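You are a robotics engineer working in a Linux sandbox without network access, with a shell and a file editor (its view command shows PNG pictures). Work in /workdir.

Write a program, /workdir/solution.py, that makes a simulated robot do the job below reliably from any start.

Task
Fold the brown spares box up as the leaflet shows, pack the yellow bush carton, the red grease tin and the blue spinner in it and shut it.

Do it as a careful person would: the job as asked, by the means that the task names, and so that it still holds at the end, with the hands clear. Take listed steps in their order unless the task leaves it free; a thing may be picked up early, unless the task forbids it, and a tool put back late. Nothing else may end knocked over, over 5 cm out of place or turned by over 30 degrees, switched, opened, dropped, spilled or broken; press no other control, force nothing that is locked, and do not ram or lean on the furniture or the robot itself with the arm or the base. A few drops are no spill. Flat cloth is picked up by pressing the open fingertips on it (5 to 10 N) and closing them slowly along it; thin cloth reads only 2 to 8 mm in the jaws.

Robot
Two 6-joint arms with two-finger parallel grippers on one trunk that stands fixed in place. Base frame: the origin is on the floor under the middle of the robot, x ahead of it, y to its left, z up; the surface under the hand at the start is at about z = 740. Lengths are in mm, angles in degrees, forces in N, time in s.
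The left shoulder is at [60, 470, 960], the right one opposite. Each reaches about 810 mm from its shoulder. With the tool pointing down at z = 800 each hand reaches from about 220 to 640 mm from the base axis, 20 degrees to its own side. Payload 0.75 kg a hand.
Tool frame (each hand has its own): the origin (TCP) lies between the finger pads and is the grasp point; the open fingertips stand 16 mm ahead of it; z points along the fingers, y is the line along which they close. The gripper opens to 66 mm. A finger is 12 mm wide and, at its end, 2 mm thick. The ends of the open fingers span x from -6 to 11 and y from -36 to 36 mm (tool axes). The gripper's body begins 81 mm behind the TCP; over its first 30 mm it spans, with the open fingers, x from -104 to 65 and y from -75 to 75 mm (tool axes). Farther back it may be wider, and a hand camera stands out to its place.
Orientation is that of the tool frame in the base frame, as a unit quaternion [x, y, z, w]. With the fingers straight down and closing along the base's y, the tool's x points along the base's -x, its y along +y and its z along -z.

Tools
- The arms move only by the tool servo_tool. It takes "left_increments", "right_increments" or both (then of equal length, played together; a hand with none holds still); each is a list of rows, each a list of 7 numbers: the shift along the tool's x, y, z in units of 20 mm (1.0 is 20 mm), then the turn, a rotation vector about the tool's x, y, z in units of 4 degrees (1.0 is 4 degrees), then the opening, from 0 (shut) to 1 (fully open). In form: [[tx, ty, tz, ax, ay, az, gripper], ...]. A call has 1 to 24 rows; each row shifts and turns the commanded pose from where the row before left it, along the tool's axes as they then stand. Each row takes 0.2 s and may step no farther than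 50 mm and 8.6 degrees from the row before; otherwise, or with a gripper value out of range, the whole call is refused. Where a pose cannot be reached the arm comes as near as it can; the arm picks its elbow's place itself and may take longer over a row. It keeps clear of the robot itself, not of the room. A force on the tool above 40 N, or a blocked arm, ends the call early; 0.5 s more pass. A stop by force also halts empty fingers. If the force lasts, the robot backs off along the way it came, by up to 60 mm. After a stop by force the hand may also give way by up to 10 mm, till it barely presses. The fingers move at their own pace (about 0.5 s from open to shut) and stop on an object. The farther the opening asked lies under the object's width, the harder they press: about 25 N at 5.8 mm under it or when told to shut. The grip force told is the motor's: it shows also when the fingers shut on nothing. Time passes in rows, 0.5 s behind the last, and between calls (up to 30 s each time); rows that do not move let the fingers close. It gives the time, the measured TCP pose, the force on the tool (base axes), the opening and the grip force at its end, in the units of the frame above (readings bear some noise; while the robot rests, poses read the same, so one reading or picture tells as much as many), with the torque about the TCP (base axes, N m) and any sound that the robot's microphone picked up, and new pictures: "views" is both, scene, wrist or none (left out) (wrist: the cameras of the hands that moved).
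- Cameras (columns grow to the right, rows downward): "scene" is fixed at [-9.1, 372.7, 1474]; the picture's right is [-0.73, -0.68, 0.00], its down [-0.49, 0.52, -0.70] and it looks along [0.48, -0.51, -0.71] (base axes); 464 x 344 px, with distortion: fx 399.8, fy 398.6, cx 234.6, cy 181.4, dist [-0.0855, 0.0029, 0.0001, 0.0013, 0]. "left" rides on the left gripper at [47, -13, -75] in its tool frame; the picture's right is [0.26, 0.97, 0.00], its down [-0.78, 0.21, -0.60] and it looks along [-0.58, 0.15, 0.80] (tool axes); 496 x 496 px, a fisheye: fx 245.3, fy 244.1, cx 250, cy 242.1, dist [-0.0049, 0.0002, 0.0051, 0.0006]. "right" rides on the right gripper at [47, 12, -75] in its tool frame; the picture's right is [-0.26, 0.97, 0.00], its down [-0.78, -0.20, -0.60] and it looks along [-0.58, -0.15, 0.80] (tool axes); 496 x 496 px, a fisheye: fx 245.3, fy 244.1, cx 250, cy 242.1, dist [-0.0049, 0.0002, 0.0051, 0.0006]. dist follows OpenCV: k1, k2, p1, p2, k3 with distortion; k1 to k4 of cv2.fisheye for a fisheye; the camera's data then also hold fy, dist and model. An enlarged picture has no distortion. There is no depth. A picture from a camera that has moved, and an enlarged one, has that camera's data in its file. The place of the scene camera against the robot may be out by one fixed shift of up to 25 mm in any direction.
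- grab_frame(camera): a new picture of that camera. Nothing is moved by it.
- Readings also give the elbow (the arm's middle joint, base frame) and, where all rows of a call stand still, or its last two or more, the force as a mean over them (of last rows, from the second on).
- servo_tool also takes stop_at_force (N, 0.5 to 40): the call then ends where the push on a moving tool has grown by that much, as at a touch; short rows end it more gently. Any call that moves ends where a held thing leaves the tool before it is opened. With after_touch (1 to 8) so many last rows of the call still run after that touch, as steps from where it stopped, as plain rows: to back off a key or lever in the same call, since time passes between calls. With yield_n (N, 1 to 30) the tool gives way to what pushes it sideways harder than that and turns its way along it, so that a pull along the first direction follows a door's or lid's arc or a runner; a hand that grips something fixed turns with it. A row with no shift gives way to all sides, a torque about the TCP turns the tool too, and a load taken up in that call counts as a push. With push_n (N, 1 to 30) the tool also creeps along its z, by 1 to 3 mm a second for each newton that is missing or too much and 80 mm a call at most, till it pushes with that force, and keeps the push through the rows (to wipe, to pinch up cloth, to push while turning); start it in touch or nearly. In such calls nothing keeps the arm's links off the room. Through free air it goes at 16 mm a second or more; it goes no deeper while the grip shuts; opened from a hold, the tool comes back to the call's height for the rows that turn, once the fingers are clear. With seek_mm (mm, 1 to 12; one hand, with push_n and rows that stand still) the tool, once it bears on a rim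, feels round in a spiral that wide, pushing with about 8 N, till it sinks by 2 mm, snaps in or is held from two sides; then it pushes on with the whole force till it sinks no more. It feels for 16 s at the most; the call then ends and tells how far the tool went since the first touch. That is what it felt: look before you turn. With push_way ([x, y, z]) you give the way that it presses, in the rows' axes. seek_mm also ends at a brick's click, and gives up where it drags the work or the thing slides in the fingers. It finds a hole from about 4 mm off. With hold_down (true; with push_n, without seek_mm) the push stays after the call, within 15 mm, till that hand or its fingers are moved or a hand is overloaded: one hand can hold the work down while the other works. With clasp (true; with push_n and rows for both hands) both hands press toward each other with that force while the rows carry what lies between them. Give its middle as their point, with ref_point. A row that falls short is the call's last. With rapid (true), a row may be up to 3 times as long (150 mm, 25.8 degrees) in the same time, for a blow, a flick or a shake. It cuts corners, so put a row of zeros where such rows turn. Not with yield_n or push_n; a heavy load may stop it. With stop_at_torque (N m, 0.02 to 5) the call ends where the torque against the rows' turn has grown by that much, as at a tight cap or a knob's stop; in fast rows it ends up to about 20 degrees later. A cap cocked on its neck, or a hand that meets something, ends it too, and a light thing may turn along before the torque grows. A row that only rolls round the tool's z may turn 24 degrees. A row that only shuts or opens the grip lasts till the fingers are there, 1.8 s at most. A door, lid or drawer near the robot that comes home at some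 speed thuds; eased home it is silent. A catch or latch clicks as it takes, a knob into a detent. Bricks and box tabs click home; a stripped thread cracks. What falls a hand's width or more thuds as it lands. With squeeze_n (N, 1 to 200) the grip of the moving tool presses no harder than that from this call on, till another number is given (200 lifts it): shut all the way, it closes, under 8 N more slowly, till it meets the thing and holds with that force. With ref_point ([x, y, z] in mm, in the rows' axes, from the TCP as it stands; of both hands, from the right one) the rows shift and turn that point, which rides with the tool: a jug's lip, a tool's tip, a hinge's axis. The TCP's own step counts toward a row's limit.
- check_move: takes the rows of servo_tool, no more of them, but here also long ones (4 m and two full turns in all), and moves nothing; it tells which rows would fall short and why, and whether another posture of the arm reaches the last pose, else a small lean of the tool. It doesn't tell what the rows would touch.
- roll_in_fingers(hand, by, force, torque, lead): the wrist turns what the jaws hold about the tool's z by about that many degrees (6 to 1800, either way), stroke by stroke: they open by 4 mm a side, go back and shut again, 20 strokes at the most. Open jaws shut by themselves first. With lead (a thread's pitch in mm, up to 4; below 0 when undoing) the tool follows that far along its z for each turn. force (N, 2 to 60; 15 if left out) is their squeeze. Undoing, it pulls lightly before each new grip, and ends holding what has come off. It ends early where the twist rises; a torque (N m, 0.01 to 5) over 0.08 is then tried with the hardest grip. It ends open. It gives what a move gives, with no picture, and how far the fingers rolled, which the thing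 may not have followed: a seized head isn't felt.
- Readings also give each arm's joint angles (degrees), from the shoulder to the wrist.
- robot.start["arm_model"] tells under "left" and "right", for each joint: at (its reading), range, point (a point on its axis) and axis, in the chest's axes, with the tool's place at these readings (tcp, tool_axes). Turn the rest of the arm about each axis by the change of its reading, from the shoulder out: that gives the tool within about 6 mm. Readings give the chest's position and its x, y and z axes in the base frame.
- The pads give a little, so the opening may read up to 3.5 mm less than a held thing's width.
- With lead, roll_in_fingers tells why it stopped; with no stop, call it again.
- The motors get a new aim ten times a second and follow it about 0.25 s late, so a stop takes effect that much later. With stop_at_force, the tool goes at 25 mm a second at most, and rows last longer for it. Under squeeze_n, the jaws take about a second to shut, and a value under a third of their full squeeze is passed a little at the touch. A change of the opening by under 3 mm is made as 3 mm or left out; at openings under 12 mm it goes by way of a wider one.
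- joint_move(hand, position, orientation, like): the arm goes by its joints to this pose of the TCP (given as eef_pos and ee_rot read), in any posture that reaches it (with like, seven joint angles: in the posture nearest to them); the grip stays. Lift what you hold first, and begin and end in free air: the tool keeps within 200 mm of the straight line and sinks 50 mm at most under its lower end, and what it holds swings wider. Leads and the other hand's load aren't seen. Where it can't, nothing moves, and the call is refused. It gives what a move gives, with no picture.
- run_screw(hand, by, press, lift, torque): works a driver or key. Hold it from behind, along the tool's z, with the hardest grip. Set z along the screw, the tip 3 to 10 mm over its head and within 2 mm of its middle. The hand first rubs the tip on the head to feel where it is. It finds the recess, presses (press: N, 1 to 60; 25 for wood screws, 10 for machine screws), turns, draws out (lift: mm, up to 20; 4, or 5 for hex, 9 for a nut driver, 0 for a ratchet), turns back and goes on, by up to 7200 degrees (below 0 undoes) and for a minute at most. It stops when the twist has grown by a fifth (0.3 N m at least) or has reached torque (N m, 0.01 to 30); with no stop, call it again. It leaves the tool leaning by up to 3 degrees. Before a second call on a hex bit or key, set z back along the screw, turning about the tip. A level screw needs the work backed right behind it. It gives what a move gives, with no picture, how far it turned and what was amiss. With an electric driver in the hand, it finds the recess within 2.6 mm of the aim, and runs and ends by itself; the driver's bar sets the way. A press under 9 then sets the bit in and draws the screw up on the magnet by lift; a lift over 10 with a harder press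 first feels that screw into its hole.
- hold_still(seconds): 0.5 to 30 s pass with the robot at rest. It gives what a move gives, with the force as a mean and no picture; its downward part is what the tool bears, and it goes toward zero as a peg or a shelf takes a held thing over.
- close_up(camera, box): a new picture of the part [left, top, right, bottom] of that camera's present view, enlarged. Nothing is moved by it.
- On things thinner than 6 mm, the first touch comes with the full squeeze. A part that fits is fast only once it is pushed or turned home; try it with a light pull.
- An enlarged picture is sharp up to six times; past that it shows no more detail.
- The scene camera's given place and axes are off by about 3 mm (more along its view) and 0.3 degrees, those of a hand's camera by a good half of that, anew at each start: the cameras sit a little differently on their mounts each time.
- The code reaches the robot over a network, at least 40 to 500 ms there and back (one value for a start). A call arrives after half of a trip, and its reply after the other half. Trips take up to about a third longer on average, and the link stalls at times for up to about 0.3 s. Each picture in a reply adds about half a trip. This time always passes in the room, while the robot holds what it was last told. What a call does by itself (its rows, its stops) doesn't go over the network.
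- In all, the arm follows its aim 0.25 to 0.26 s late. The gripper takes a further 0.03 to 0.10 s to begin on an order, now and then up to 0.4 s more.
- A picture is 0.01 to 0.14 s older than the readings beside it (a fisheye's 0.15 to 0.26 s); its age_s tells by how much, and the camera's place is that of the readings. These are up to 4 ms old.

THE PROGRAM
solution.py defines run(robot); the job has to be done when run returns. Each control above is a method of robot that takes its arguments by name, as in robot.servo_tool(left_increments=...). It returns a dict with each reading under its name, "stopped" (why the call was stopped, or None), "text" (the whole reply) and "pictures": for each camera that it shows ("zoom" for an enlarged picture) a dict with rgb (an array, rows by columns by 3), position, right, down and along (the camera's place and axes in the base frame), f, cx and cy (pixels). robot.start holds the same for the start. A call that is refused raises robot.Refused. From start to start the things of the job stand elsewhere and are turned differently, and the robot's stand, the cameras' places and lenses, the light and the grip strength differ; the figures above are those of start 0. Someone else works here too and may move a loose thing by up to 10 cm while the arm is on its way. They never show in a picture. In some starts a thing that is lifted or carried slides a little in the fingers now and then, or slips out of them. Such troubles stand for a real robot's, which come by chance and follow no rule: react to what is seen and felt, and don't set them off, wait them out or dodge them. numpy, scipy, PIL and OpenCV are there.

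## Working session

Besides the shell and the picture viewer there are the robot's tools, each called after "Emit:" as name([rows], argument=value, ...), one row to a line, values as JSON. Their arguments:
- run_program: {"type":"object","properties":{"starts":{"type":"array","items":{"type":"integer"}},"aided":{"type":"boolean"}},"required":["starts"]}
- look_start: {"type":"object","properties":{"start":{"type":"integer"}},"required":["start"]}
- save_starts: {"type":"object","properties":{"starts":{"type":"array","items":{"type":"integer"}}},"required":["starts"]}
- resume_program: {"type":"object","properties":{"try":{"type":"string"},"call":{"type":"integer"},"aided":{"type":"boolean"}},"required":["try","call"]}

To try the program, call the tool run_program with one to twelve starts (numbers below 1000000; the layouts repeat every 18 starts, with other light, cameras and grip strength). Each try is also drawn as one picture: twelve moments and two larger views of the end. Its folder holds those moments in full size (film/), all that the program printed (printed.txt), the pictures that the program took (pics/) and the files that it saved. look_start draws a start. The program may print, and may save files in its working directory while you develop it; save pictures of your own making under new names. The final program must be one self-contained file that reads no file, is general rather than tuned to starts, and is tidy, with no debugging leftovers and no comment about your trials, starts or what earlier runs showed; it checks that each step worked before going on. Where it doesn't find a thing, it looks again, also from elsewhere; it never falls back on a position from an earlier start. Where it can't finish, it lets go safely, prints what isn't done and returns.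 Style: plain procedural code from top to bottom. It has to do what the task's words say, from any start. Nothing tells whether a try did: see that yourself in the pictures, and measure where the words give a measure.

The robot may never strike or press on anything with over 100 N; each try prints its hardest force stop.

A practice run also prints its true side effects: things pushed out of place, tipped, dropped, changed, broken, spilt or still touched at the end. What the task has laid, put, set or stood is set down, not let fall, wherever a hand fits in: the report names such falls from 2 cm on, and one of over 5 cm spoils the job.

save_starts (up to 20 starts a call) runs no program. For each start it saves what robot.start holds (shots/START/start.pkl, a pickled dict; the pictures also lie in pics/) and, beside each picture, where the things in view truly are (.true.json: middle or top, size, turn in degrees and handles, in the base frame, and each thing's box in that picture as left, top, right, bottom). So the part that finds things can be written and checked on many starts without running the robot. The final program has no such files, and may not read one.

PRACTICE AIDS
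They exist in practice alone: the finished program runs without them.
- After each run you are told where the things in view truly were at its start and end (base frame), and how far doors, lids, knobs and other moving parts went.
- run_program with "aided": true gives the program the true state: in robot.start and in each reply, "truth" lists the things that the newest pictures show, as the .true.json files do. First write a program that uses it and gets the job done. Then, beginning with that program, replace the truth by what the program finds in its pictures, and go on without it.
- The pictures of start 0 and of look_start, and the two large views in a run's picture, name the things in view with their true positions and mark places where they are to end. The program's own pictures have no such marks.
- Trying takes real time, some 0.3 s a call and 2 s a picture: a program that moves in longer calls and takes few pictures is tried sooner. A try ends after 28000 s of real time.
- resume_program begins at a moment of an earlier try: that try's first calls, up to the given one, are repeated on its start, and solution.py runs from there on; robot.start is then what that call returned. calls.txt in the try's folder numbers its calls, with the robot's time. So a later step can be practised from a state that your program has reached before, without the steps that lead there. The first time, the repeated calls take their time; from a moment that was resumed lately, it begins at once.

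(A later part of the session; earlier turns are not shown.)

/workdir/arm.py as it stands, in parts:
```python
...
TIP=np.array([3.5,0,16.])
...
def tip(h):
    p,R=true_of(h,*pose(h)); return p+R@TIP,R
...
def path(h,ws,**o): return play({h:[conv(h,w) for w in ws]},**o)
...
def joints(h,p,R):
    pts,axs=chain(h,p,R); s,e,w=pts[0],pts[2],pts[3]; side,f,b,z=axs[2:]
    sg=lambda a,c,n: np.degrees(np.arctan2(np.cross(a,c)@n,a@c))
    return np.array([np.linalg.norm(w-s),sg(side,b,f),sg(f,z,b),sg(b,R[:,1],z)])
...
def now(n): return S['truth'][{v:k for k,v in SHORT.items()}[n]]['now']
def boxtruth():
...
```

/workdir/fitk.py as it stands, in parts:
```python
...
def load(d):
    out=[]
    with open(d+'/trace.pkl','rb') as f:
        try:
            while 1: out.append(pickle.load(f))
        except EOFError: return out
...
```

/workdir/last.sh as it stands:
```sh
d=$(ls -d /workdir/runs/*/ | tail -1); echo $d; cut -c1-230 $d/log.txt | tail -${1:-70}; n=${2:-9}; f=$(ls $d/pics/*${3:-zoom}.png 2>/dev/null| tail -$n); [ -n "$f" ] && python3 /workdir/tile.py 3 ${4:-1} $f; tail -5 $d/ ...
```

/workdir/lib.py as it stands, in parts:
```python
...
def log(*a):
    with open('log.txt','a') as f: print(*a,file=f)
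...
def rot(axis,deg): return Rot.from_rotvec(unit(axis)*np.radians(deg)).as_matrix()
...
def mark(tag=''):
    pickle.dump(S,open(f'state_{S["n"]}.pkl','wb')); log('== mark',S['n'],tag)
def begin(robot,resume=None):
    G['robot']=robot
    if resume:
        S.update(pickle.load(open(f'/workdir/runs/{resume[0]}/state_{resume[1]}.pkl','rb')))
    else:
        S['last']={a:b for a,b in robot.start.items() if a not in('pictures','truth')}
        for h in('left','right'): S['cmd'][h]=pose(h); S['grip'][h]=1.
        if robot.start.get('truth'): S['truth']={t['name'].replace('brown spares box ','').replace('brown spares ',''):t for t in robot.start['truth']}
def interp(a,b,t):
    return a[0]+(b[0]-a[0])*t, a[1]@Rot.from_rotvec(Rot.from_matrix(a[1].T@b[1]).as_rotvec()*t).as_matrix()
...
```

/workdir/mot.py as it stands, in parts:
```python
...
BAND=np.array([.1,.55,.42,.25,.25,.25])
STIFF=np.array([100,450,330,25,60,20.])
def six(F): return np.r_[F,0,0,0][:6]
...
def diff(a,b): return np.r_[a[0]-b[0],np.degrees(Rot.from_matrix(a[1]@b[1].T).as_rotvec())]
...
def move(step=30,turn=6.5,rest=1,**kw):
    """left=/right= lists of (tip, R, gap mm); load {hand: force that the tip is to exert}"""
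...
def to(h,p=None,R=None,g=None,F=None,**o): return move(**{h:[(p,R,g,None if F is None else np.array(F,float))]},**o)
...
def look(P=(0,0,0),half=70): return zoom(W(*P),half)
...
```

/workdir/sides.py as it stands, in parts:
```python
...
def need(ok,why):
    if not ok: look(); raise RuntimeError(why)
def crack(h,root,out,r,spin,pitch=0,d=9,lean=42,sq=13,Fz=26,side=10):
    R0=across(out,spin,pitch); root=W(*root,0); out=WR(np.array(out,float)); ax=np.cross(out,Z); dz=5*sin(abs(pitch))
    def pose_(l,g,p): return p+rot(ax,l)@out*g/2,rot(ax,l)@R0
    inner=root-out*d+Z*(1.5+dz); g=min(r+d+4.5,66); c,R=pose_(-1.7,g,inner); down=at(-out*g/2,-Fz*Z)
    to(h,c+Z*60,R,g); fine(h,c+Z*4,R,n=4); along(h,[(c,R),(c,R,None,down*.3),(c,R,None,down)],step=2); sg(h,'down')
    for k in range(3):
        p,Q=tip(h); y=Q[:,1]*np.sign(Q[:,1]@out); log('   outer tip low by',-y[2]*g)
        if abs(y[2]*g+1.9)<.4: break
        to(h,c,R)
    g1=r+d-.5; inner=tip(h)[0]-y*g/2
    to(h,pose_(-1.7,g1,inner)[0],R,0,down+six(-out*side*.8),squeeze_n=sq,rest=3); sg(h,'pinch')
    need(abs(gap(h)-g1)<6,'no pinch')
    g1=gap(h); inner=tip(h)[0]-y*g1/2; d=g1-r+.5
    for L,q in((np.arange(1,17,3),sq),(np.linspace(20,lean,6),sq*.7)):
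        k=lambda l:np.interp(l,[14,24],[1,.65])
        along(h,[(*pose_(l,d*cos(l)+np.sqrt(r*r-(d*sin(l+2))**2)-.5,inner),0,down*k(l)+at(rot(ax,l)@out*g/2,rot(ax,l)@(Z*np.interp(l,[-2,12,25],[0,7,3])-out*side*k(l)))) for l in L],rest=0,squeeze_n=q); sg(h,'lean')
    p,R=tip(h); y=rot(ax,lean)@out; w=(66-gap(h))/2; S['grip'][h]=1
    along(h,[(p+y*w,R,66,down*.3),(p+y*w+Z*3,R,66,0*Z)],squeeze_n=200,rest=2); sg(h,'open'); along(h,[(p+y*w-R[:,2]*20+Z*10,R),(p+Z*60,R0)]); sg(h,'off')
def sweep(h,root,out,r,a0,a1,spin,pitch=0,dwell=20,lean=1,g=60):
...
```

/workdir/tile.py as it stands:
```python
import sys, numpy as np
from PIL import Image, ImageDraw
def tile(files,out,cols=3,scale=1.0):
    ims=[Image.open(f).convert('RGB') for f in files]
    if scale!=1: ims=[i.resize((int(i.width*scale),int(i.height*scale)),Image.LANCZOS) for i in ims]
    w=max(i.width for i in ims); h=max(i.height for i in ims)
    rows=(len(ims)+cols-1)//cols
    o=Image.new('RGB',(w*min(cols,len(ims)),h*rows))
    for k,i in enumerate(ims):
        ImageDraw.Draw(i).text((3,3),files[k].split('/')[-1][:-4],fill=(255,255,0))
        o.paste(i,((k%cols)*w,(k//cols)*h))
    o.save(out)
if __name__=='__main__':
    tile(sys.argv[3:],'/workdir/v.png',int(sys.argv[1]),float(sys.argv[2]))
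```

```bash
cd /workdir; cat stage.py fold.py model.py cal.py dev.py; ls runs | tail -5; ls shots/11 shots/11/pics
```

```text
from fold import *
def facing(h,y):
    """hand down, closing along y, turned the way that keeps the wrist roll small"""
    c=[tool(-Z,s*np.array(y,float)) for s in(1,-1)]; want=rot(Z,-40 if h=='left' else 40)@DOWN
    return max(c,key=lambda R:R[:,1]@want[:,1])
def reach(h,p,R,lim=565):
    for a in np.arange(0,46,2.):
        c=min((rot(R[:,1],s*a)@R for s in(1,-1)),key=lambda Q:np.linalg.norm(p-216*Q[:,2]-SHOULDER[h]))
        if np.linalg.norm(p-216*c[:,2]-SHOULDER[h])<lim: return c,a
    return c,99
def park():
    T=S['truth']; b=T['black work board']['centre']; h='left'; xs=max(b[0]-120,300); ys=max(b[1]+390+45,290)
    for k,n in enumerate(('yellow bush carton','red grease tin','blue spinner')):
        t=T[n]; p=np.array(t['centre'],float)
        ys_=[rot(Z,t['yaw'])@Y] if k==0 else [X]
        R0=facing(h,ys_[0]); R,a=reach(h,p,R0); c=p-Z*5
        to(h,c+Z*80,R,66); fine(h,c+Z*25,R,tol=2); to(h,c,R,step=10); grip(h,0,sq=8,rows=6); sg(h,'grip')
        d=np.array([xs,ys+80*(2-k),740+6.]); R2=facing(h,X)@R0.T@R
        along(h,[(c+Z*70,R),(d+Z*70,R2),(d+Z*10,R2)]); sg(h,'over'); to(h,d,R2,step=4); grip(h,66,rows=3); to(h,d+Z*70)
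def drag(goal,yaw=0,F=10):
    h='right'; c=W(0,-75,1.5); R=WR(rot(Z,90)@DOWN)
    to(h,c+Z*60,R,66); fine(h,c+Z*5,R); to(h,c,R,F=-F*Z,step=2.5); sg(h,'press')
    Rg=rot(Z,yaw); g=np.array([*goal,749.5])+Rg@[0,-75,1.5]; d=unit(g-c)
    to(h,g,Rg@rot(Z,90)@DOWN,F=-F*Z+d*F*.4,step=12); sg(h,'dragged'); to(h,F=0*Z); to(h,g+Z*70)
def yaw(): return np.degrees(np.arctan2(S['box'][0][1,0],S['box'][0][0,0]))

MID=-75j
def slid(t,q,c,d,n=8):
    """box place t and heading q (complex) after its edge point c has been pushed by d"""
    for i in range(n):
        r=q*(c-MID); p=t+q*c; q=q*np.exp(1j*(np.conj(r)*d/n).imag/(155**2+abs(r)**2)); t=p+d/n-q*c
    return t,q
def square(goal=390+0j):
    h='right'
    for k in range(9):
        t=complex(*S['box'][1][:2]); q=np.exp(1j*np.radians(yaw())); log('box',S['box'][1],yaw()); e=goal-t
        if abs(e.real)<9 and e.imag<12 and abs(yaw())<2.5: return True
        cost=lambda t,q:(t-goal).real**2+((t-goal).imag*(.4 if (t-goal).imag<0 else 1))**2+(300*np.angle(q))**2
        spots=[(-343j,1j)]+[(complex(s*u,v),-s) for s in(-1,1) for u,v in((120,-235),(130.8,-120),(132.3,-70),(132.3,-20),(132.3,40))]
        _,c,n,d=min(((cost(*slid(t,q,c,d)),c,n,d) for c,n in spots for a in np.radians(np.arange(-24,25,4)) for L in np.arange(8,141,6) for d in[q*n*np.exp(1j*a)*L]),key=lambda r:r[0])
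        log('   push',c,np.round(d),'expect',np.round(slid(t,q,c,d)[0]),np.degrees(np.angle(slid(t,q,c,d)[1])))
        n=WR(np.array([n.real,n.imag,0.])); d=np.array([d.real,d.imag,0]); p=W(c.real,c.imag,0)
        R0=rot(np.cross(n,Z),5)@facing(h,n); y=R0[:,1]*np.sign(R0[:,1]@n); R,a=reach(h,p+y*33,R0,560); p=p+y*33+Z*(6*sin(a)-.4)
        to(h,p-n*14+Z*60,R,66); fine(h,p-n*14+Z*4,R,tol=1.2); along(h,[(p-n*12,R),(p-n*3,R)],step=3); sg(h,'down')
        for s in np.linspace(0,1,int(np.linalg.norm(d)/25)+2)[1:]: to(h,p+d*s,R,step=4); sg(h,'  pushed')
        along(h,[(p+d-n*6+Z*4,R),(p+d-n*8+Z*60,R)]); boxtruth()
from mot import *
sin=lambda a:np.sin(np.radians(a)); cos=lambda a:np.cos(np.radians(a))
def across(out,spin,pitch):
    if abs(out[0])>.5: out=X
    """hand down, fingers closing along out; pitch leans it about that line"""
    return WR(rot(out,pitch)@rot(Z,spin)@DOWN)
def crack(h,root,out,r,d,spin,pitch=0,lean=45,sq=16,Fz=22,name='',dwell=0):
    R0=across(out,spin,pitch); root=W(*root,0); out=WR(np.array(out,float)); ax=np.cross(out,Z); dz=abs(R0[2,0])*5
    inner=root-out*d+Z*(1.5+dz)
    def at(l,g,p): return p+rot(ax,l)@out*g/2,rot(ax,l)@R0
    g=min(r+d+4.5,66); c,R=at(-2.1,g,inner)
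    to(h,c+Z*60,R,g); fine(h,c+Z*4,R,n=4); to(h,c,R,F=-Fz*Z,step=1.5); sg(h,'down')
    g1=r+d-.5; p=tip(h)[0]; to(h,p-out*(g-g1)/2,R,0,squeeze_n=sq,rest=3); sg(h,'pinch')
    g1=gap(h); inner=tip(h)[0]-rot(ax,-2)@out*g1/2; d=g1-r+.5
    for L in(np.arange(2,25,4),np.linspace(28,lean,4)):
        along(h,[(*at(l,d*cos(l)+np.sqrt(r*r-(d*sin(l+2))**2)-.5,inner),0) for l in L],rest=0); sg(h,'lean')
    if dwell: call('hold_still',seconds=dwell)
    p,R=tip(h); y=rot(ax,lean)@out; g=min(gap(h)+8,66)
    to(h,p+y*4+Z*2,R,g,F=0*Z); along(h,[(p+y*4-R[:,2]*25+Z*10,R),(p+Z*70,rot(ax,lean/2)@R0)]); sg(h,'off')
def hook(h,root,out,r,a0,a1,spin,pitch=0,dwell=20,lean=-8,g=36):
    R0=across(out,spin,pitch); root=W(*root,0); out=WR(np.array(out,float)); ax=np.cross(out,Z); R=rot(ax,lean)@R0; y=rot(ax,lean)@out
    deep=min(12,r*sin(a0)-3); up=rot(ax,lean-5)@Z
    def at(a):
        e=rot(ax,a)@out; n=rot(ax,a)@Z
        pad=root+e*r-n*1.5-up*deep if a<90+lean-5 else root+e*(r-deep)-n*(1.5+abs(R[2,0])*5*max(0,-cos(a)))
        return pad-y*g/2,R,g
    c=at(a0)[0]; to(h,c+out*6+Z*50,R,g); fine(h,c+out*5,R,tol=1.2); sg(h,'beside')
    for A in(np.linspace(a0,70,8),np.linspace(76,115,6),np.linspace(120,a1,6)):
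        along(h,[(*at(a),rot(ax,a)@Z*3.5+rot(ax,a)@out*(-2 if a<60 else 0)) for a in A]); sg(h,'fold')
    to(h,*at(a1)); sg(h,'fold')
    call('hold_still',seconds=dwell); sg(h,'held')
    along(h,[(*at(a),0*Z) for a in np.linspace(a1,70,8)]+[(at(70)[0]+Z*45,)]); sg(h,'off')
import numpy as np, cv2
from scipy.spatial.transform import Rotation as Rot
from dev import project
ZB=749.5; HT=1.5
def mirror(poly): return [(-u,v) for u,v in poly][::-1]
SIDE=[(81.5,-83.5),(132.3,-83.5),(132.3,83.5),(81.5,83.5)]
EARF=[(85,83.5),(130.8,83.5),(130.8,123),(120.8,143),(85,143)]
EARB=[(u,-v) for u,v in EARF][::-1]
WING=[(77.5,-294.5),(120,-278),(120,-192),(112,-175),(103,-161),(95,-151.5),(86,-146),(77.5,-144.5)]
# name: parent, hinge point, hinge axis, outline (counter-clockwise, flat blank)
PANELS={
 'base':(None,None,None,[(-81.5,-86.5),(81.5,-86.5),(81.5,86.5),(-81.5,86.5)]),
 'sideF':('base',(81.5,0),(0,-1),SIDE),'sideN':('base',(-81.5,0),(0,1),mirror(SIDE)),
 'earFF':('sideF',(0,83.5),(1,0),EARF),'earNF':('sideN',(0,83.5),(1,0),mirror(EARF)),
 'earFB':('sideF',(0,-83.5),(-1,0),EARB),'earNB':('sideN',(0,-83.5),(-1,0),mirror(EARB)),
 'front':('base',(0,86.5),(1,0),[(-81.5,86.5),(81.5,86.5),(83,93),(83,137.8),(-83,137.8),(-83,93)]),
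 'top':('front',(0,137.8),(1,0),[(-79,137.8),(79,137.8),(79,144.6),(-79,144.6)]),
 'inner':('top',(0,144.6),(1,0),[(-79,144.6),(79,144.6),(76,193.8),(62,193.8),(60,196.8),(30,196.8),(28,193.8),(-28,193.8),(-30,196.8),(-60,196.8),(-62,193.8),(-76,193.8)]),
 'back':('base',(0,-86.5),(-1,0),[(-81.5,-138),(81.5,-138),(81.5,-86.5),(-81.5,-86.5)]),
 'lid':('back',(0,-138),(-1,0),[(-77.5,-301),(77.5,-301),(77.5,-138),(-77.5,-138)]),
 'wingF':('lid',(77.5,0),(0,-1),WING),'wingN':('lid',(-77.5,0),(0,1),mirror(WING)),
 'tuck':('lid',(0,-301),(-1,0),[(-61,-343),(61,-343),(72,-301),(-72,-301)])}
SLOTS=[[(26.5,77.5),(26.5,82.3),(63,82.3),(63,77.5)]]; SLOTS.append(mirror(SLOTS[0]))
def frames(ang):
    F={}
    for n,(par,pt,ax,_) in PANELS.items():
        if par is None: F[n]=(np.eye(3),np.zeros(3)); continue
        r=Rot.from_rotvec(np.array([*ax,0.])*np.radians(ang.get(n,0))).as_matrix(); p=np.array([*pt,0.])
        R,t=F[par]; F[n]=(R@r,R@(p-r@p)+t)
    return F
def inside(poly,P):
    poly=np.array(poly,float); a=poly; b=np.roll(poly,-1,0); x=P[:,:1]; y=P[:,1:2]
    c=((a[:,1]>y)!=(b[:,1]>y))&(x<(b[:,0]-a[:,0])*(y-a[:,1])/(b[:,1]-a[:,1]+1e-12)+a[:,0])
    return c.sum(1)%2==1
def samples(step=5):
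    out=[]
    for n,(_,_,_,poly) in PANELS.items():
        for pl in [poly]+(SLOTS if n=='base' else []):
            pl=np.array(pl,float)
            for a,b in zip(pl,np.roll(pl,-1,0)):
                L=np.linalg.norm(b-a); k=int(L/step)
                if L<4: continue
                k=max(k,1); t=(b-a)/L
                for i in range(k):
                    p=a+(b-a)*(i+.5)/k; q=(p+np.array([t[1],-t[0]])*.7)[None]
                    crease=pl.shape[0]==len(poly) and np.allclose(pl,poly) and any(inside(P[3],q)[0] for m,P in PANELS.items() if m!=n)
                    out.append((n,p,t,crease))
    return out
SM=samples()
if __name__=='__main__':
    from PIL import Image
    im=np.array(Image.open('rect.png')); 
    for n,p,t,cr in SM:
        x=(p[0]/1.005+ (899-502)/3+17.3-150+150)*3; 
        x=(p[0]/1.005)*3+(899-502); y=646.5-p[1]/1.005*3
        cv2.circle(im,(int(x),int(y)),2,(0,0,255) if cr else (255,0,0),-1)
    Image.fromarray(np.rot90(im)).save('v.png')
import sys,pickle
from model import *
np.set_printoptions(precision=1, suppress=True, linewidth=200)
from PIL import Image
E_=[s for s in SM if not s[3]]
P0=np.array([[*s[1],HT] for s in E_]); N0=np.array([[s[2][1],-s[2][0],0] for s in E_])
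def fingermask(pic):
    g=cv2.GaussianBlur(pic['rgb'].astype(np.float32).max(2),(0,0),1); return g
def fit(pic,tcp,Rb,tb,x0=None,draw=None):
    rgb=pic['rgb'].astype(np.float32)
    L=cv2.GaussianBlur(rgb[...,0],(0,0),.7)
    W=P0@Rb.T+tb; WN=N0@Rb.T
    def cam(x):
        R=Rot.from_rotvec(np.radians(x[3:])).as_matrix(); c=dict(pic)
        c['position']=tcp+x[:3]+R@(pic['position']-tcp)
        for k in('right','down','along'): c[k]=R@pic[k]
        return c
    x=np.zeros(6) if x0 is None else x0.copy()
    for rng in (24,18,12,8,6,4,3,2,2):
        c=cam(x); q=project(c,W); t=project(c,W+np.cross([0,0,1],WN)*.5)-q; n=np.c_[t[:,1],-t[:,0]]; n/=np.linalg.norm(n,axis=1)[:,None]
        n*=np.sign(((project(c,W+WN*.5)-q)*n).sum(1))[:,None]
        s=np.arange(-rng-1,rng+1.01,.5); Q=(q[:,None]+n[:,None]*s[None,:,None]).astype(np.float32)
        pr=cv2.remap(L,Q[...,0],Q[...,1],cv2.INTER_LINEAR)
        g=(pr[:,:-4]-pr[:,4:]); ss=s[2:-2]; k=np.argmax(g*np.exp(-.5*(ss/rng)**2),1); i=np.arange(len(q))
        kk=np.clip(k,1,g.shape[1]-2); d=ss[kk]+.5*np.clip(.5*(g[i,kk-1]-g[i,kk+1])/(g[i,kk-1]-2*g[i,kk]+g[i,kk+1]-1e-6),-1,1)
        ok=(g[i,k]>15)&(np.linalg.norm(q-[pic['cx'],pic['cy']],axis=1)<250)&(q>3).all(1)&(q<492).all(1)&(pr[i,np.minimum(k+7,len(s)-1)]>38)
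        tgt=q+n*d[:,None]
        for it in range(4):
            f=lambda x:((project(cam(x),W)-tgt)*n).sum(1)[ok]
            r=f(x); J=np.stack([(f(x+e*.01)-r)/.01 for e in np.eye(6)],1); w=1/(1+(r/(rng/5))**2)**2
            x=x-np.linalg.solve((J.T*w)@J+np.eye(6)*1e-2,(J.T*w)@r)
    r=f(x)
    if draw is not None:
        im=pic['rgb'].copy()
        for p,o in zip(project(cam(x),W),ok):
            if 0<p[0]<495 and 0<p[1]<495: im[int(p[1]+.5),int(p[0]+.5)]=(0,255,0) if o else (255,0,0)
        draw.append(im)
    return x,(np.abs(r)<1).sum(),ok.sum(),np.median(np.abs(r))
def boxpose(T):
    c=np.array(T['box']['centre'],float); num=0;den=0
    A=[];B=[]
    for k,uv in(('box',(0,0)),('right side',(-107,0)),('left side',(107,0)),('front wall',(0,112.2)),('back wall',(0,-112.2)),('inner wall',(0,169.5)),('lid',(0,-219.5)),('lid flap',(0,-321.5)),('wall top',(0,141.2)),('right back ear',(-107.5,-111.5)),('left back ear',(107.5,-111.5))):
        if k in T: A.append(complex(*uv)); B.append(complex(*T[k]['centre'][:2]))
    A=np.array(A);B=np.array(B); z=np.sum((B-B.mean())*np.conj(A-A.mean())); z/=abs(z); t=B.mean()-z*A.mean()
    return Rot.from_rotvec([0,0,np.angle(z)]).as_matrix(),np.array([t.real,t.imag,ZB])
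if __name__=='__main__':
    data,T=pickle.load(open(sys.argv[1]+'/cal.pkl','rb')); Rb,tb=boxpose(T); ims=[]; out=[]
    for h,r,pic in data:
        tcp=np.array(r[h+'_eef_pos']); R=Rot.from_quat(r[h+'_ee_rot']).as_matrix()
        x,a,b,m=fit(pic,tcp,Rb,tb,draw=ims); out.append((h,r,x,a,b,m))
        print(h[0],x[:3],x[3:],'tool',R.T@x[:3],R.T@x[3:],a,b,round(m,2),np.array(r[h+'_joint angles'])[[0,1,3,4,5,6]].round())
    pickle.dump(out,open(sys.argv[1]+'/err.pkl','wb'))
    Image.fromarray(np.vstack([np.hstack(ims[i*3:i*3+3]) for i in range(2)])).save('v.png')
import numpy as np, cv2, pickle, json
from scipy.spatial.transform import Rotation as Rot
np.set_printoptions(precision=1, suppress=True, linewidth=160)
def project(pic,P):
    P=np.asarray(P,float); d=P-pic['position']
    x=d@np.asarray(pic['right']); y=d@np.asarray(pic['down']); z=d@np.asarray(pic['along'])
    m=pic.get('model'); f=pic['f']; fy=pic.get('fy',f)
    if m=='fisheye':
        r=np.hypot(x,y)+1e-9; t=np.arctan2(r,z); k=pic['dist']
        td=t*(1+k[0]*t**2+k[1]*t**4+k[2]*t**6+k[3]*t**8); a=x/r*td; b=y/r*td
    else:
        a=x/z; b=y/z
        if m=='radial':
            k=pic['dist']; r2=a*a+b*b; s=1+k[0]*r2+k[1]*r2**2+k[4]*r2**3
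            a,b=a*s+2*k[2]*a*b+k[3]*(r2+2*a*a), b*s+k[2]*(r2+2*b*b)+2*k[3]*a*b
    return np.stack([f*a+pic['cx'],fy*b+pic['cy']],-1)
def loadpic(path):
    from PIL import Image
    p=json.load(open(path+'.json')); p={k:(np.array(v) if isinstance(v,list) else v) for k,v in p.items()}
    p['rgb']=np.array(Image.open(path+'.png').convert('RGB')); return p
031_start11
032_start11
033_start11
034_start11
035_start11
shots/11:
pics
start.pkl

shots/11/pics:
000_left.json
000_left.png
000_left.true.json
000_right.json
000_right.png
000_right.true.json
000_scene.json
000_scene.png
000_scene.true.json
```

View /workdir/start0/pics/000_scene.png

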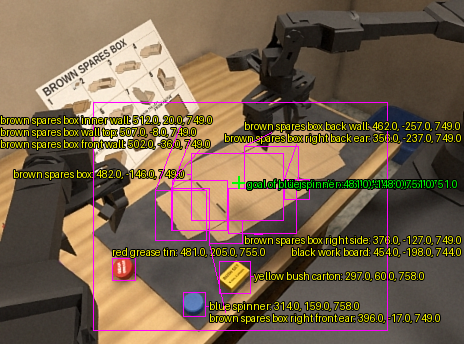

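```bash
cd /workdir; ls pics runs/00*/pics | head -60; python3 -c "
import json
t=json.load(open('shots/11/pics/000_scene.true.json'))
for x in (t if isinstance(t,list) else t['things']): print(x)
" | cut -c1-420
```

```text
pics:

runs/002_start8/pics:
000_left.json
000_left.png
000_right.json
000_right.png
000_scene.json
000_scene.png
001_zoom.json
001_zoom.png
002_zoom.json
002_zoom.png
003_zoom.json
003_zoom.png
004_zoom.json
004_zoom.png
005_zoom.json
005_zoom.png
006_zoom.json
006_zoom.png
007_zoom.json
007_zoom.png
008_zoom.json
008_zoom.png

runs/003_start1/pics:
000_left.json
000_left.png
000_right.json
000_right.png
000_scene.json
000_scene.png
001_zoom.json
001_zoom.png
002_zoom.json
002_zoom.png
003_zoom.json
003_zoom.png
004_zoom.json
004_zoom.png
005_zoom.json
005_zoom.png
006_zoom.json
006_zoom.png
007_zoom.json
007_zoom.png
008_zoom.json
008_zoom.png
009_zoom.json
009_zoom.png

runs/004_start17/pics:
000_left.json
000_left.png
000_right.json
000_right.png
000_scene.json
000_scene.png
001_zoom.json
{'name': 'brown spares box', 'centre': [402.0, -103.0, 749.0], 'size': [163.0, 173.0, 3.0], 'yaw': -180.0, 'tilt': 0, 'foot_top_z': [748.0, 751.0], 'box': [207, 145, 297, 221]}
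{'name': 'yellow bush carton', 'centre': [435.0, 186.0, 758.0], 'size': [56.0, 36.0, 20.0], 'yaw': -17.0, 'tilt': 0, 'foot_top_z': [748.0, 768.0], 'box': [145, 226, 168, 255]}
{'name': 'brown spares box inside', 'top': [402.0, -105.0, 751.0], 'size': [136.0, 136.0], 'yaw': -180.0}
{'name': 'red grease tin', 'centre': [329.0, 254.0, 755.0], 'size': [44.0, 44.0, 20.0], 'yaw': -84.0, 'tilt': 14, 'foot_top_z': [739.0, 770.0], 'box': [151, 281, 172, 302]}
{'name': 'blue spinner', 'centre': [360.0, 171.0, 758.0], 'size': [42.0, 42.0, 20.0], 'yaw': -111.0, 'tilt': 0, 'foot_top_z': [748.0, 768.0], 'box': [172, 247, 191, 268]}
{'name': 'brown spares box right side', 'centre': [295.0, -103.0, 749.0], 'moves': 'turns', 'axis': [0.0, 1.0, 0.0], 'pivot': [321.0, -103.0, 749.0], 'now': -0.0, 'shut_open': [90.0, 0.0], 'box': [252, 181, 312, 232]}
{'name': 'black work board', 'centre': [402.0, -150.0, 744.0], 'size': [780.0, 350.0, 8.0], 'yaw': -90.0, 'tilt': 0, 'foot_top_z': [740.0, 748.0], 'box': [113, 74, 398, 321]}
{'name': 'brown spares box right front ear', 'centre': [295.0, 9.0, 749.0], 'handles': [[299.0, 32.0, 749.0]], 'moves': 'turns', 'axis': [1.0, 0.0, 0.0], 'pivot': [294.0, -20.0, 749.0], 'now': -0.0, 'shut_open': [90.0, 0.0], 'box': [236, 220, 266, 246]}
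{'name': 'brown spares box front wall', 'centre': [402.0, 9.0, 749.0], 'moves': 'turns', 'axis': [1.0, 0.0, 0.0], 'pivot': [402.0, -17.0, 749.0], 'now': -0.0, 'shut_open': [90.0, 0.0], 'box': [191, 181, 251, 233]}
{'name': 'brown spares box right back ear', 'centre': [295.0, -215.0, 749.0], 'handles': [[299.0, -237.0, 749.0]], 'moves': 'turns', 'axis': [-1.0, 0.0, 0.0], 'pivot': [294.0, -187.0, 749.0], 'now': 0.0, 'shut_open': [90.0, 0.0], 'box': [298, 169, 322, 191]}
{'name': 'brown spares box back wall', 'centre': [402.0, -216.0, 749.0], 'moves': 'turns', 'axis': [-1.0, 0.0, 0.0], 'pivot': [402.0, -190.0, 749.0], 'now': -0.0, 'shut_open': [90.0, 0.0], 'box': [253, 137, 310, 180]}
{'name': 'brown spares box wall top', 'centre': [402.0, 38.0, 749.0], 'moves': 'turns', 'axis': [1.0, 0.0, 0.0], 'pivot': [402.0, 34.0, 749.0], 'now': 0.0, 'shut_open': [90.0, 0.0], 'box': [191, 192, 236, 234]}
{'name': 'brown spares box left side', 'centre': [509.0, -103.0, 749.0], 'moves': 'turns', 'axis': [0.0, -1.0, 0.0], 'pivot': [484.0, -103.0, 749.0], 'now': -0.0, 'shut_open': [90.0, 0.0], 'box': [195, 136, 253, 180]}
{'name': 'brown spares box inner wall', 'centre': [402.0, 66.0, 749.0], 'handles': [[402.0, 83.0, 749.0]], 'moves': 'turns', 'axis': [1.0, 0.0, 0.0], 'pivot': [402.0, 41.0, 749.0], 'now': 0.0, 'shut_open': [90.0, 0.0], 'box': [177, 194, 233, 246]}
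{'name': 'brown spares box left front ear', 'centre': [509.0, 9.0, 749.0], 'handles': [[499.0, 32.0, 749.0]], 'moves': 'turns', 'axis': [1.0, 0.0, 0.0], 'pivot': [510.0, -20.0, 749.0], 'now': -0.0, 'shut_open': [90.0, 0.0], 'box': [181, 169, 207, 192]}
{'name': 'purple plug', 'centre': [493.0, 341.0, 746.0], 'size': [12.0, 12.0, 50.0], 'yaw': 90.0, 'tilt': 90, 'foot_top_z': [740.0, 752.0]}
```

```bash
cd /workdir; python3 tile.py 3 1 runs/002_start8/pics/00[1-6]_zoom.png; python3 -c "
from PIL import Image; print(Image.open('v.png').size)"
```

```text
(1392, 696)
```

View /workdir/v.png

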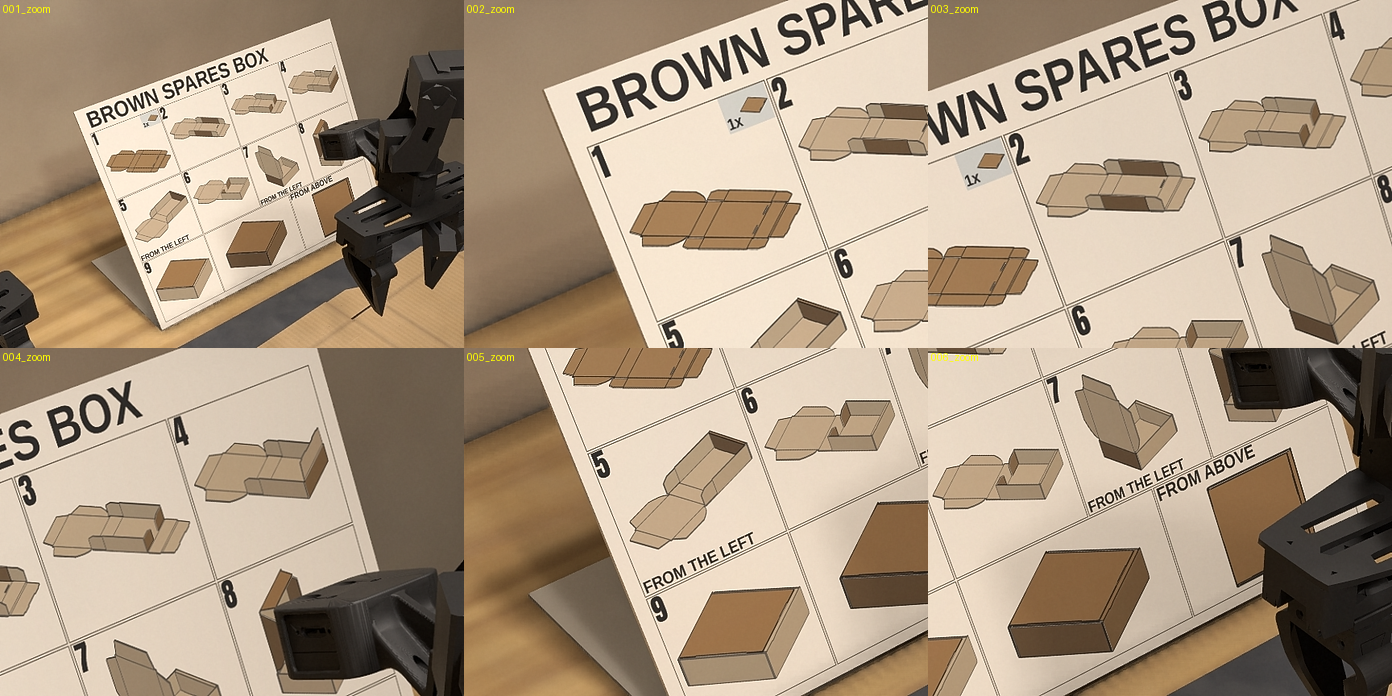

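```bash
cd /workdir; sed -i 's/STIFF=np.array(\[100,450,330,25,60,20.\])/STIFF=np.array([100,450,330,50,70,25.])/' mot.py
python3 - <<'E'
s=open('sides.py').read()
old=s[s.index("    for k in range(3):"):s.index("    g1=r+d-.5")]
new='''    bias=0
    for k in range(4):
        p,Q=tip(h); y=Q[:,1]*np.sign(Q[:,1]@out); low=-y[2]*g; log('   outer tip low by',low)
        if abs(low-1.9)<.45: break
        bias+=np.degrees((low-1.9)/g)*.8; to(h,c,rot(ax,bias)@R)
    R=rot(ax,bias)@R
'''
s=s.replace(old,new)
open('sides.py','w').write(s)
E
cat > solution.py <<'E'
import sys; sys.path.insert(0,'/workdir')
from sides import *
def run(robot):
    begin(robot,('035_start11',164))
    crack('right',(81.5,-55),X,50.8,90,pitch=22); mark(); need(now('sF')>10,'flat'); boxtruth()
    sweep('right',(81.5,-55),X,50.8,now('sF'),147,90,pitch=22); look(); mark()
E
```

```text
(no output)
```

Emit:
resume_program(try="035_start11", call=164, aided=true)

```text
start 11: the program crashed; ended at 361 s after 1 calls; force stops 0; side effects: spares box is still touched; picture: runs/036_start11/film.png
truly, at the start (base frame, mm): brown spares box middle [402.0, -103.0, 749.0], turned -180.0 degrees; yellow bush carton middle [435.0, 186.0, 758.0], turned -17.0 degrees; brown spares box inside top [402.0, -105.0, 751.0], turned -180.0 degrees; red grease tin middle [329.0, 254.0, 755.0], turned -84.0 degrees; blue spinner middle [360.0, 171.0, 758.0], turned -111.0 degrees; brown spares box right side middle [295.0, -103.0, 749.0], turned to -0.0 degrees (shut 90.0, open 0.0); black work board middle [402.0, -150.0, 744.0], turned -90.0 degrees; brown spares box right front ear middle [295.0, 9.0, 749.0], turned to -0.0 degrees (shut 90.0, open 0.0); brown spares box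 front wall middle [402.0, 9.0, 749.0], turned to -0.0 degrees (shut 90.0, open 0.0); brown spares box right back ear middle [295.0, -215.0, 749.0], turned to 0.0 degrees (shut 90.0, open 0.0); brown spares box back wall middle [402.0, -216.0, 749.0], turned to -0.0 degrees (shut 90.0, open 0.0); brown spares box wall top middle [402.0, 38.0, 749.0], turned to 0.0 degrees (shut 90.0, open 0.0); brown spares box left side middle [509.0, -103.0, 749.0], turned to -0.0 degrees (shut 90.0, open 0.0); brown spares box inner wall middle [402.0, 66.0, 749.0], turned to 0.0 degrees (shut 90.0, open 0.0); brown spares box left front ear middle [509.0, 9.0, 749.0], turned to -0.0 degrees (shut 90.0, open 0.0); purple plug middle [493.0, 341.0, 746.0], turned 90.0 degrees
truly, at the end (base frame, mm): brown spares box middle [396.0, -8.0, 749.0], turned 180.0 degrees; yellow bush carton middle [296.0, 446.0, 750.0], turned -90.0 degrees; brown spares box inside top [396.0, -10.0, 751.0], turned 180.0 degrees; red grease tin middle [299.0, 371.0, 750.0], turned -81.0 degrees; blue spinner middle [298.0, 288.0, 750.0], turned -110.0 degrees; brown spares box front wall middle [396.0, 104.0, 749.0], turned to 0.0 degrees (shut 90.0, open 0.0); brown spares box right side middle [313.0, -8.0, 775.0], turned to 85.2 degrees (shut 90.0, open 0.0); brown spares box right front ear middle [309.0, 104.0, 775.0], turned to -7.2 degrees (shut 90.0, open 0.0); brown spares box wall top middle [397.0, 133.0, 749.0], turned to 0.0 degrees (shut 90.0, open 0.0); brown spares box inner wall middle [397.0, 162.0, 749.0], turned to -0.0 degrees (shut 90.0, open 0.0); brown spares box back wall middle [396.0, -120.0, 749.0], turned to 0.0 degrees (shut 90.0, open 0.0); brown spares box left front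 ear middle [503.0, 104.0, 749.0], turned to 0.0 degrees (shut 90.0, open 0.0); brown spares box left side middle [503.0, -8.0, 749.0], turned to 0.1 degrees (shut 90.0, open 0.0); black work board middle [403.0, -150.0, 744.0], turned -90.0 degrees; brown spares box left back ear middle [503.0, -120.0, 750.0], turned to 0.0 degrees (shut 90.0, open 0.0); brown spares box right back ear middle [309.0, -119.0, 775.0], turned to -7.2 degrees (shut 90.0, open 0.0)
truly, parts that move: brown spares box right side turns from 90 (shut) to 0 (open) degrees: -0 at the start, -0 to 142.9 on the way, 85.2 at the end; brown spares box right front ear turns from 90 (shut) to 0 (open) degrees: -0 at the start, -19 to -0 on the way, -7.2 at the end; brown spares box front wall turns from 90 (shut) to 0 (open) degrees: -0 at the start, -0 to -0 on the way, 0 at the end; brown spares box right back ear turns from 90 (shut) to 0 (open) degrees: 0 at the start, -19 to 0 on the way, -7.2 at the end; brown spares box back wall turns from 90 (shut) to 0 (open) degrees: -0 at the start, -0 to -0 on the way, 0 at the end; brown spares box wall top turns from 90 (shut) to 0 (open) degrees: 0 at the start, 0 to 0 on the way, 0 at the end; brown spares box left side turns from 90 (shut) to 0 (open) degrees: -0 at the start, -0 to 0.1 on the way, 0.1 at the end; brown spares box inner wall turns from 90 (shut) to 0 (open) degrees: 0 at the start, 0 to 0 on the way, -0 at the end
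Traceback (most recent call last):
  File "solution.py", line 5, in run
    crack('right',(81.5,-55),X,50.8,90,pitch=22); mark(); need(now('sF')>10,'flat'); boxtruth()
    ~~~~~^^^^^^^^^^^^^^^^^^^^^^^^^^^^^^^^^^^^^^^
  File "/workdir/sides.py", line 8, in crack
    to(h,c+Z*60,R,g); fine(h,c+Z*4,R,n=4); along(h,[(c,R),(c,R,None,down*.3),(c,R,None,down)],step=2); sg(h,'down')
    ~~^^^^^^^^^^^^^^
  File "/workdir/mot.py", line 41, in to
    def to(h,p=None,R=None,g=None,F=None,**o): return move(**{h:[(p,R,g,None if F is None else np.array(F,float))]},**o)
                                                      ~~~~^^^^^^^^^^^^^^^^^^^^^^^^^^^^^^^^^^^^^^^^^^^^^^^^^^^^^^^^^^^^^^
  File "/workdir/mot.py", line 40, in move
    return play(out,step=49,turn=8.5,**kw)
  File "/workdir/lib.py", line 61, in play
    if G.get('strict',1) and (r['stopped'] and 'left the tool' not in r['text'] and 'stop_at_force' not in o or 'out of reach' in r['text']): raise RuntimeError('fault')
                                                                                                                                              ^^^^^^^^^^^^^^^^^^^^^^^^^^^
RuntimeError: fault
```

```bash
cd /workdir; ./last.sh 40
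```

```text
/workdir/runs/036_start11/
   >> 165 right hand out of reach, approached as far as the arm can: row 9 (row 9: joint 6 at its end (1 is at the shoulder); short by 6.0 mm and 6.0 degrees)
    return play(out,step=49,turn=8.5,**kw)
  File "/workdir/lib.py", line 61, in play
    if G.get('strict',1) and (r['stopped'] and 'left the tool' not in r['text'] and 'stop_at_force' not in o or 'out of reach' in r['text']): raise RuntimeError('fault')
                                                                                                                                              ^^^^^^^^^^^^^^^^^^^^^^^^^^^
RuntimeError: fault
```

```bash
cd /workdir; python3 - <<'E'
s=open('mot.py').read()
s=s.replace('''def to(h,p=None,R=None,g=None,F=None,**o): return move(**{h:[(p,R,g,None if F is None else np.array(F,float))]},**o)''','''def unwind(h,a,b):
    """the pose half way from a to b that keeps the wrist roll within its range"""
    ja,jb=[joints(h,p-R@TIP,R)[3] for p,R in(a,b)]
    p,R=interp((a[0],a[1]@rot(Z,-ja)),(b[0],b[1]@rot(Z,-jb)),.5)
    return p,R@rot(Z,(ja+jb)/2)
def to(h,p=None,R=None,g=None,F=None,**o):
    ws=[(p,R,g,None if F is None else np.array(F,float))]; a=tip(h)
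    if R is not None and np.linalg.norm(diff(a,(a[0],R))[3:])>70: ws.insert(0,unwind(h,a,(a[0] if p is None else p,R)))
    return move(**{h:ws},**o)''')
open('mot.py','w').write(s)
s=open('lib.py').read()
s+='''
def guarded(f):
    def run(robot):
        try: f(robot)
        except Exception as e:
            import traceback; t=traceback.extract_tb(e.__traceback__); log('EXC',repr(e),[f'{x.name}:{x.lineno}' for x in t][1:])
    return run
'''
open('lib.py','w').write(s)
E
cat > solution.py <<'E'
import sys; sys.path.insert(0,'/workdir')
from sides import *
@guarded
def run(robot):
    begin(robot,('035_start11',164))
    crack('right',(81.5,-55),X,50.8,90,pitch=22); mark(); need(now('sF')>10,'flat'); boxtruth()
    sweep('right',(81.5,-55),X,50.8,now('sF'),147,90,pitch=22); look(); mark()
E
```

```text
(no output)
```

Emit:
resume_program(try="035_start11", call=164, aided=true)

```text
start 11: the program ran to its end; ended at 387 s after 14 calls; force stops 0; side effects: spares box is still touched; picture: runs/037_start11/film.png
truly, at the start (base frame, mm): brown spares box middle [402.0, -103.0, 749.0], turned -180.0 degrees; yellow bush carton middle [435.0, 186.0, 758.0], turned -17.0 degrees; brown spares box inside top [402.0, -105.0, 751.0], turned -180.0 degrees; red grease tin middle [329.0, 254.0, 755.0], turned -84.0 degrees; blue spinner middle [360.0, 171.0, 758.0], turned -111.0 degrees; brown spares box right side middle [295.0, -103.0, 749.0], turned to -0.0 degrees (shut 90.0, open 0.0); black work board middle [402.0, -150.0, 744.0], turned -90.0 degrees; brown spares box right front ear middle [295.0, 9.0, 749.0], turned to -0.0 degrees (shut 90.0, open 0.0); brown spares box front wall middle [402.0, 9.0, 749.0], turned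 to -0.0 degrees (shut 90.0, open 0.0); brown spares box right back ear middle [295.0, -215.0, 749.0], turned to 0.0 degrees (shut 90.0, open 0.0); brown spares box back wall middle [402.0, -216.0, 749.0], turned to -0.0 degrees (shut 90.0, open 0.0); brown spares box wall top middle [402.0, 38.0, 749.0], turned to 0.0 degrees (shut 90.0, open 0.0); brown spares box left side middle [509.0, -103.0, 749.0], turned to -0.0 degrees (shut 90.0, open 0.0); brown spares box inner wall middle [402.0, 66.0, 749.0], turned to 0.0 degrees (shut 90.0, open 0.0); brown spares box left front ear middle [509.0, 9.0, 749.0], turned to -0.0 degrees (shut 90.0, open 0.0); purple plug middle [493.0, 341.0, 746.0], turned 90.0 degrees
truly, at the end (base frame, mm): brown spares box middle [391.0, -11.0, 749.0], turned 176.0 degrees; yellow bush carton middle [296.0, 446.0, 750.0], turned -90.0 degrees; brown spares box inside top [391.0, -13.0, 751.0], turned 176.0 degrees; brown spares box front wall middle [398.0, 101.0, 749.0], turned to 0.1 degrees (shut 90.0, open 0.0); brown spares box right front ear middle [310.0, 106.0, 775.0], turned to -7.2 degrees (shut 90.0, open 0.0); brown spares box right side middle [307.0, -6.0, 775.0], turned to 85.1 degrees (shut 90.0, open 0.0); brown spares box wall top middle [399.0, 129.0, 750.0], turned to -0.0 degrees (shut 90.0, open 0.0); brown spares box left side middle [498.0, -18.0, 750.0], turned to 0.8 degrees (shut 90.0, open 0.0); brown spares box left back ear middle [491.0, -130.0, 750.0], turned to 0.0 degrees (shut 90.0, open 0.0); brown spares box inner wall middle [401.0, 158.0, 750.0], turned to -0.0 degrees (shut 90.0, open 0.0); brown spares box back wall middle [384.0, -124.0, 749.0], turned to 0.0 degrees (shut 90.0, open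 0.0); black work board middle [403.0, -150.0, 744.0], turned -90.0 degrees; brown spares box left front ear middle [504.0, 94.0, 750.0], turned to 0.0 degrees (shut 90.0, open 0.0); brown spares box right back ear middle [297.0, -117.0, 775.0], turned to -7.2 degrees (shut 90.0, open 0.0); brown spares box left lid wing middle [474.0, -240.0, 749.0], turned to 0.0 degrees (shut 90.0, open 0.0); brown spares box lid middle [377.0, -230.0, 749.0], turned to -0.0 degrees (shut 90.0, open 0.0)
truly, parts that move: brown spares box right side turns from 90 (shut) to 0 (open) degrees: -0 at the start, -0 to 85.2 on the way, 85.1 at the end; brown spares box right front ear turns from 90 (shut) to 0 (open) degrees: -0 at the start, -7.2 to -0 on the way, -7.2 at the end; brown spares box front wall turns from 90 (shut) to 0 (open) degrees: -0 at the start, -0 to 0.2 on the way, 0.1 at the end; brown spares box right back ear turns from 90 (shut) to 0 (open) degrees: 0 at the start, -7.2 to 0 on the way, -7.2 at the end; brown spares box back wall turns from 90 (shut) to 0 (open) degrees: -0 at the start, -0 to -0 on the way, 0 at the end; brown spares box wall top turns from 90 (shut) to 0 (open) degrees: 0 at the start, 0 to 0 on the way, -0 at the end; brown spares box left side turns from 90 (shut) to 0 (open) degrees: -0 at the start, -0 to 17 on the way, 0.8 at the end; brown spares box inner wall turns from 90 (shut) to 0 (open) degrees: 0 at the start, 0 to 0 on the way, -0 at the end
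```

```bash
cd /workdir; ./last.sh 40
```

```text
/workdir/runs/037_start11/
172 down r [103.6 -54.9   2.3] err [-1.   0.1 -0.1] [-0.5 -0.   0.2] F [ 0. -0. 19.] g 62.9 0.1 | box[-0.  0.  0.] y0 t0 eNB=-7 eNF=-7 sN=85
   outer tip low by 1.8691331326230647
173 pinch r [100.4 -58.    3.1] err [-0.7 -3.   0.8] [-1.  -0.5  1.1] F [19. 11.  7.] g 55.5 12.3 | box[-1. -1.  0.] y-1 t0 sF=1 eNB=-7 eNF=-7 sN=85
174 lean r [ 96.1 -65.2  10.7] err [-3.1 -7.1 -0.8] [-1.1  1.1  0.3] F [18.  6.  8.] g 47.7 9.9 | box[-5. -3.  0.] y-3 t0 sF=17 eNB=-7 eNF=-7 sN=85
175 lean r [ 71.6 -53.9   3.9] err [-21.2   4.1 -18.1] [-1.2  3.3  1.7] F [ 1. -2.  4.] g 0.0 20.3 | box[-5. -3.  0.] y-4 t0 eNB=-7 eNF=-7 sN=85
176 open r [ 93.6 -57.2  27.8] err [-2.5 -3.2 -1.3] [-0.6  0.4 -0.3] F [ 3.  2. -6.] g 65.7 0.1 | box[-5. -3.  0.] y-4 t0 eNB=-7 eNF=-7 sN=85
177 off r [ 70.9 -53.8  65.8] err [-0.7  0.1  1.8] [-0.1  0.4 -0.1] F [-13.  -9.   2.] g 65.7 0.2 | box[-5. -3.  0.] y-4 t0 eNB=-7 eNF=-7 sN=85
== mark 177 
EXC RuntimeError('flat') ['run:6', 'need:3']
```

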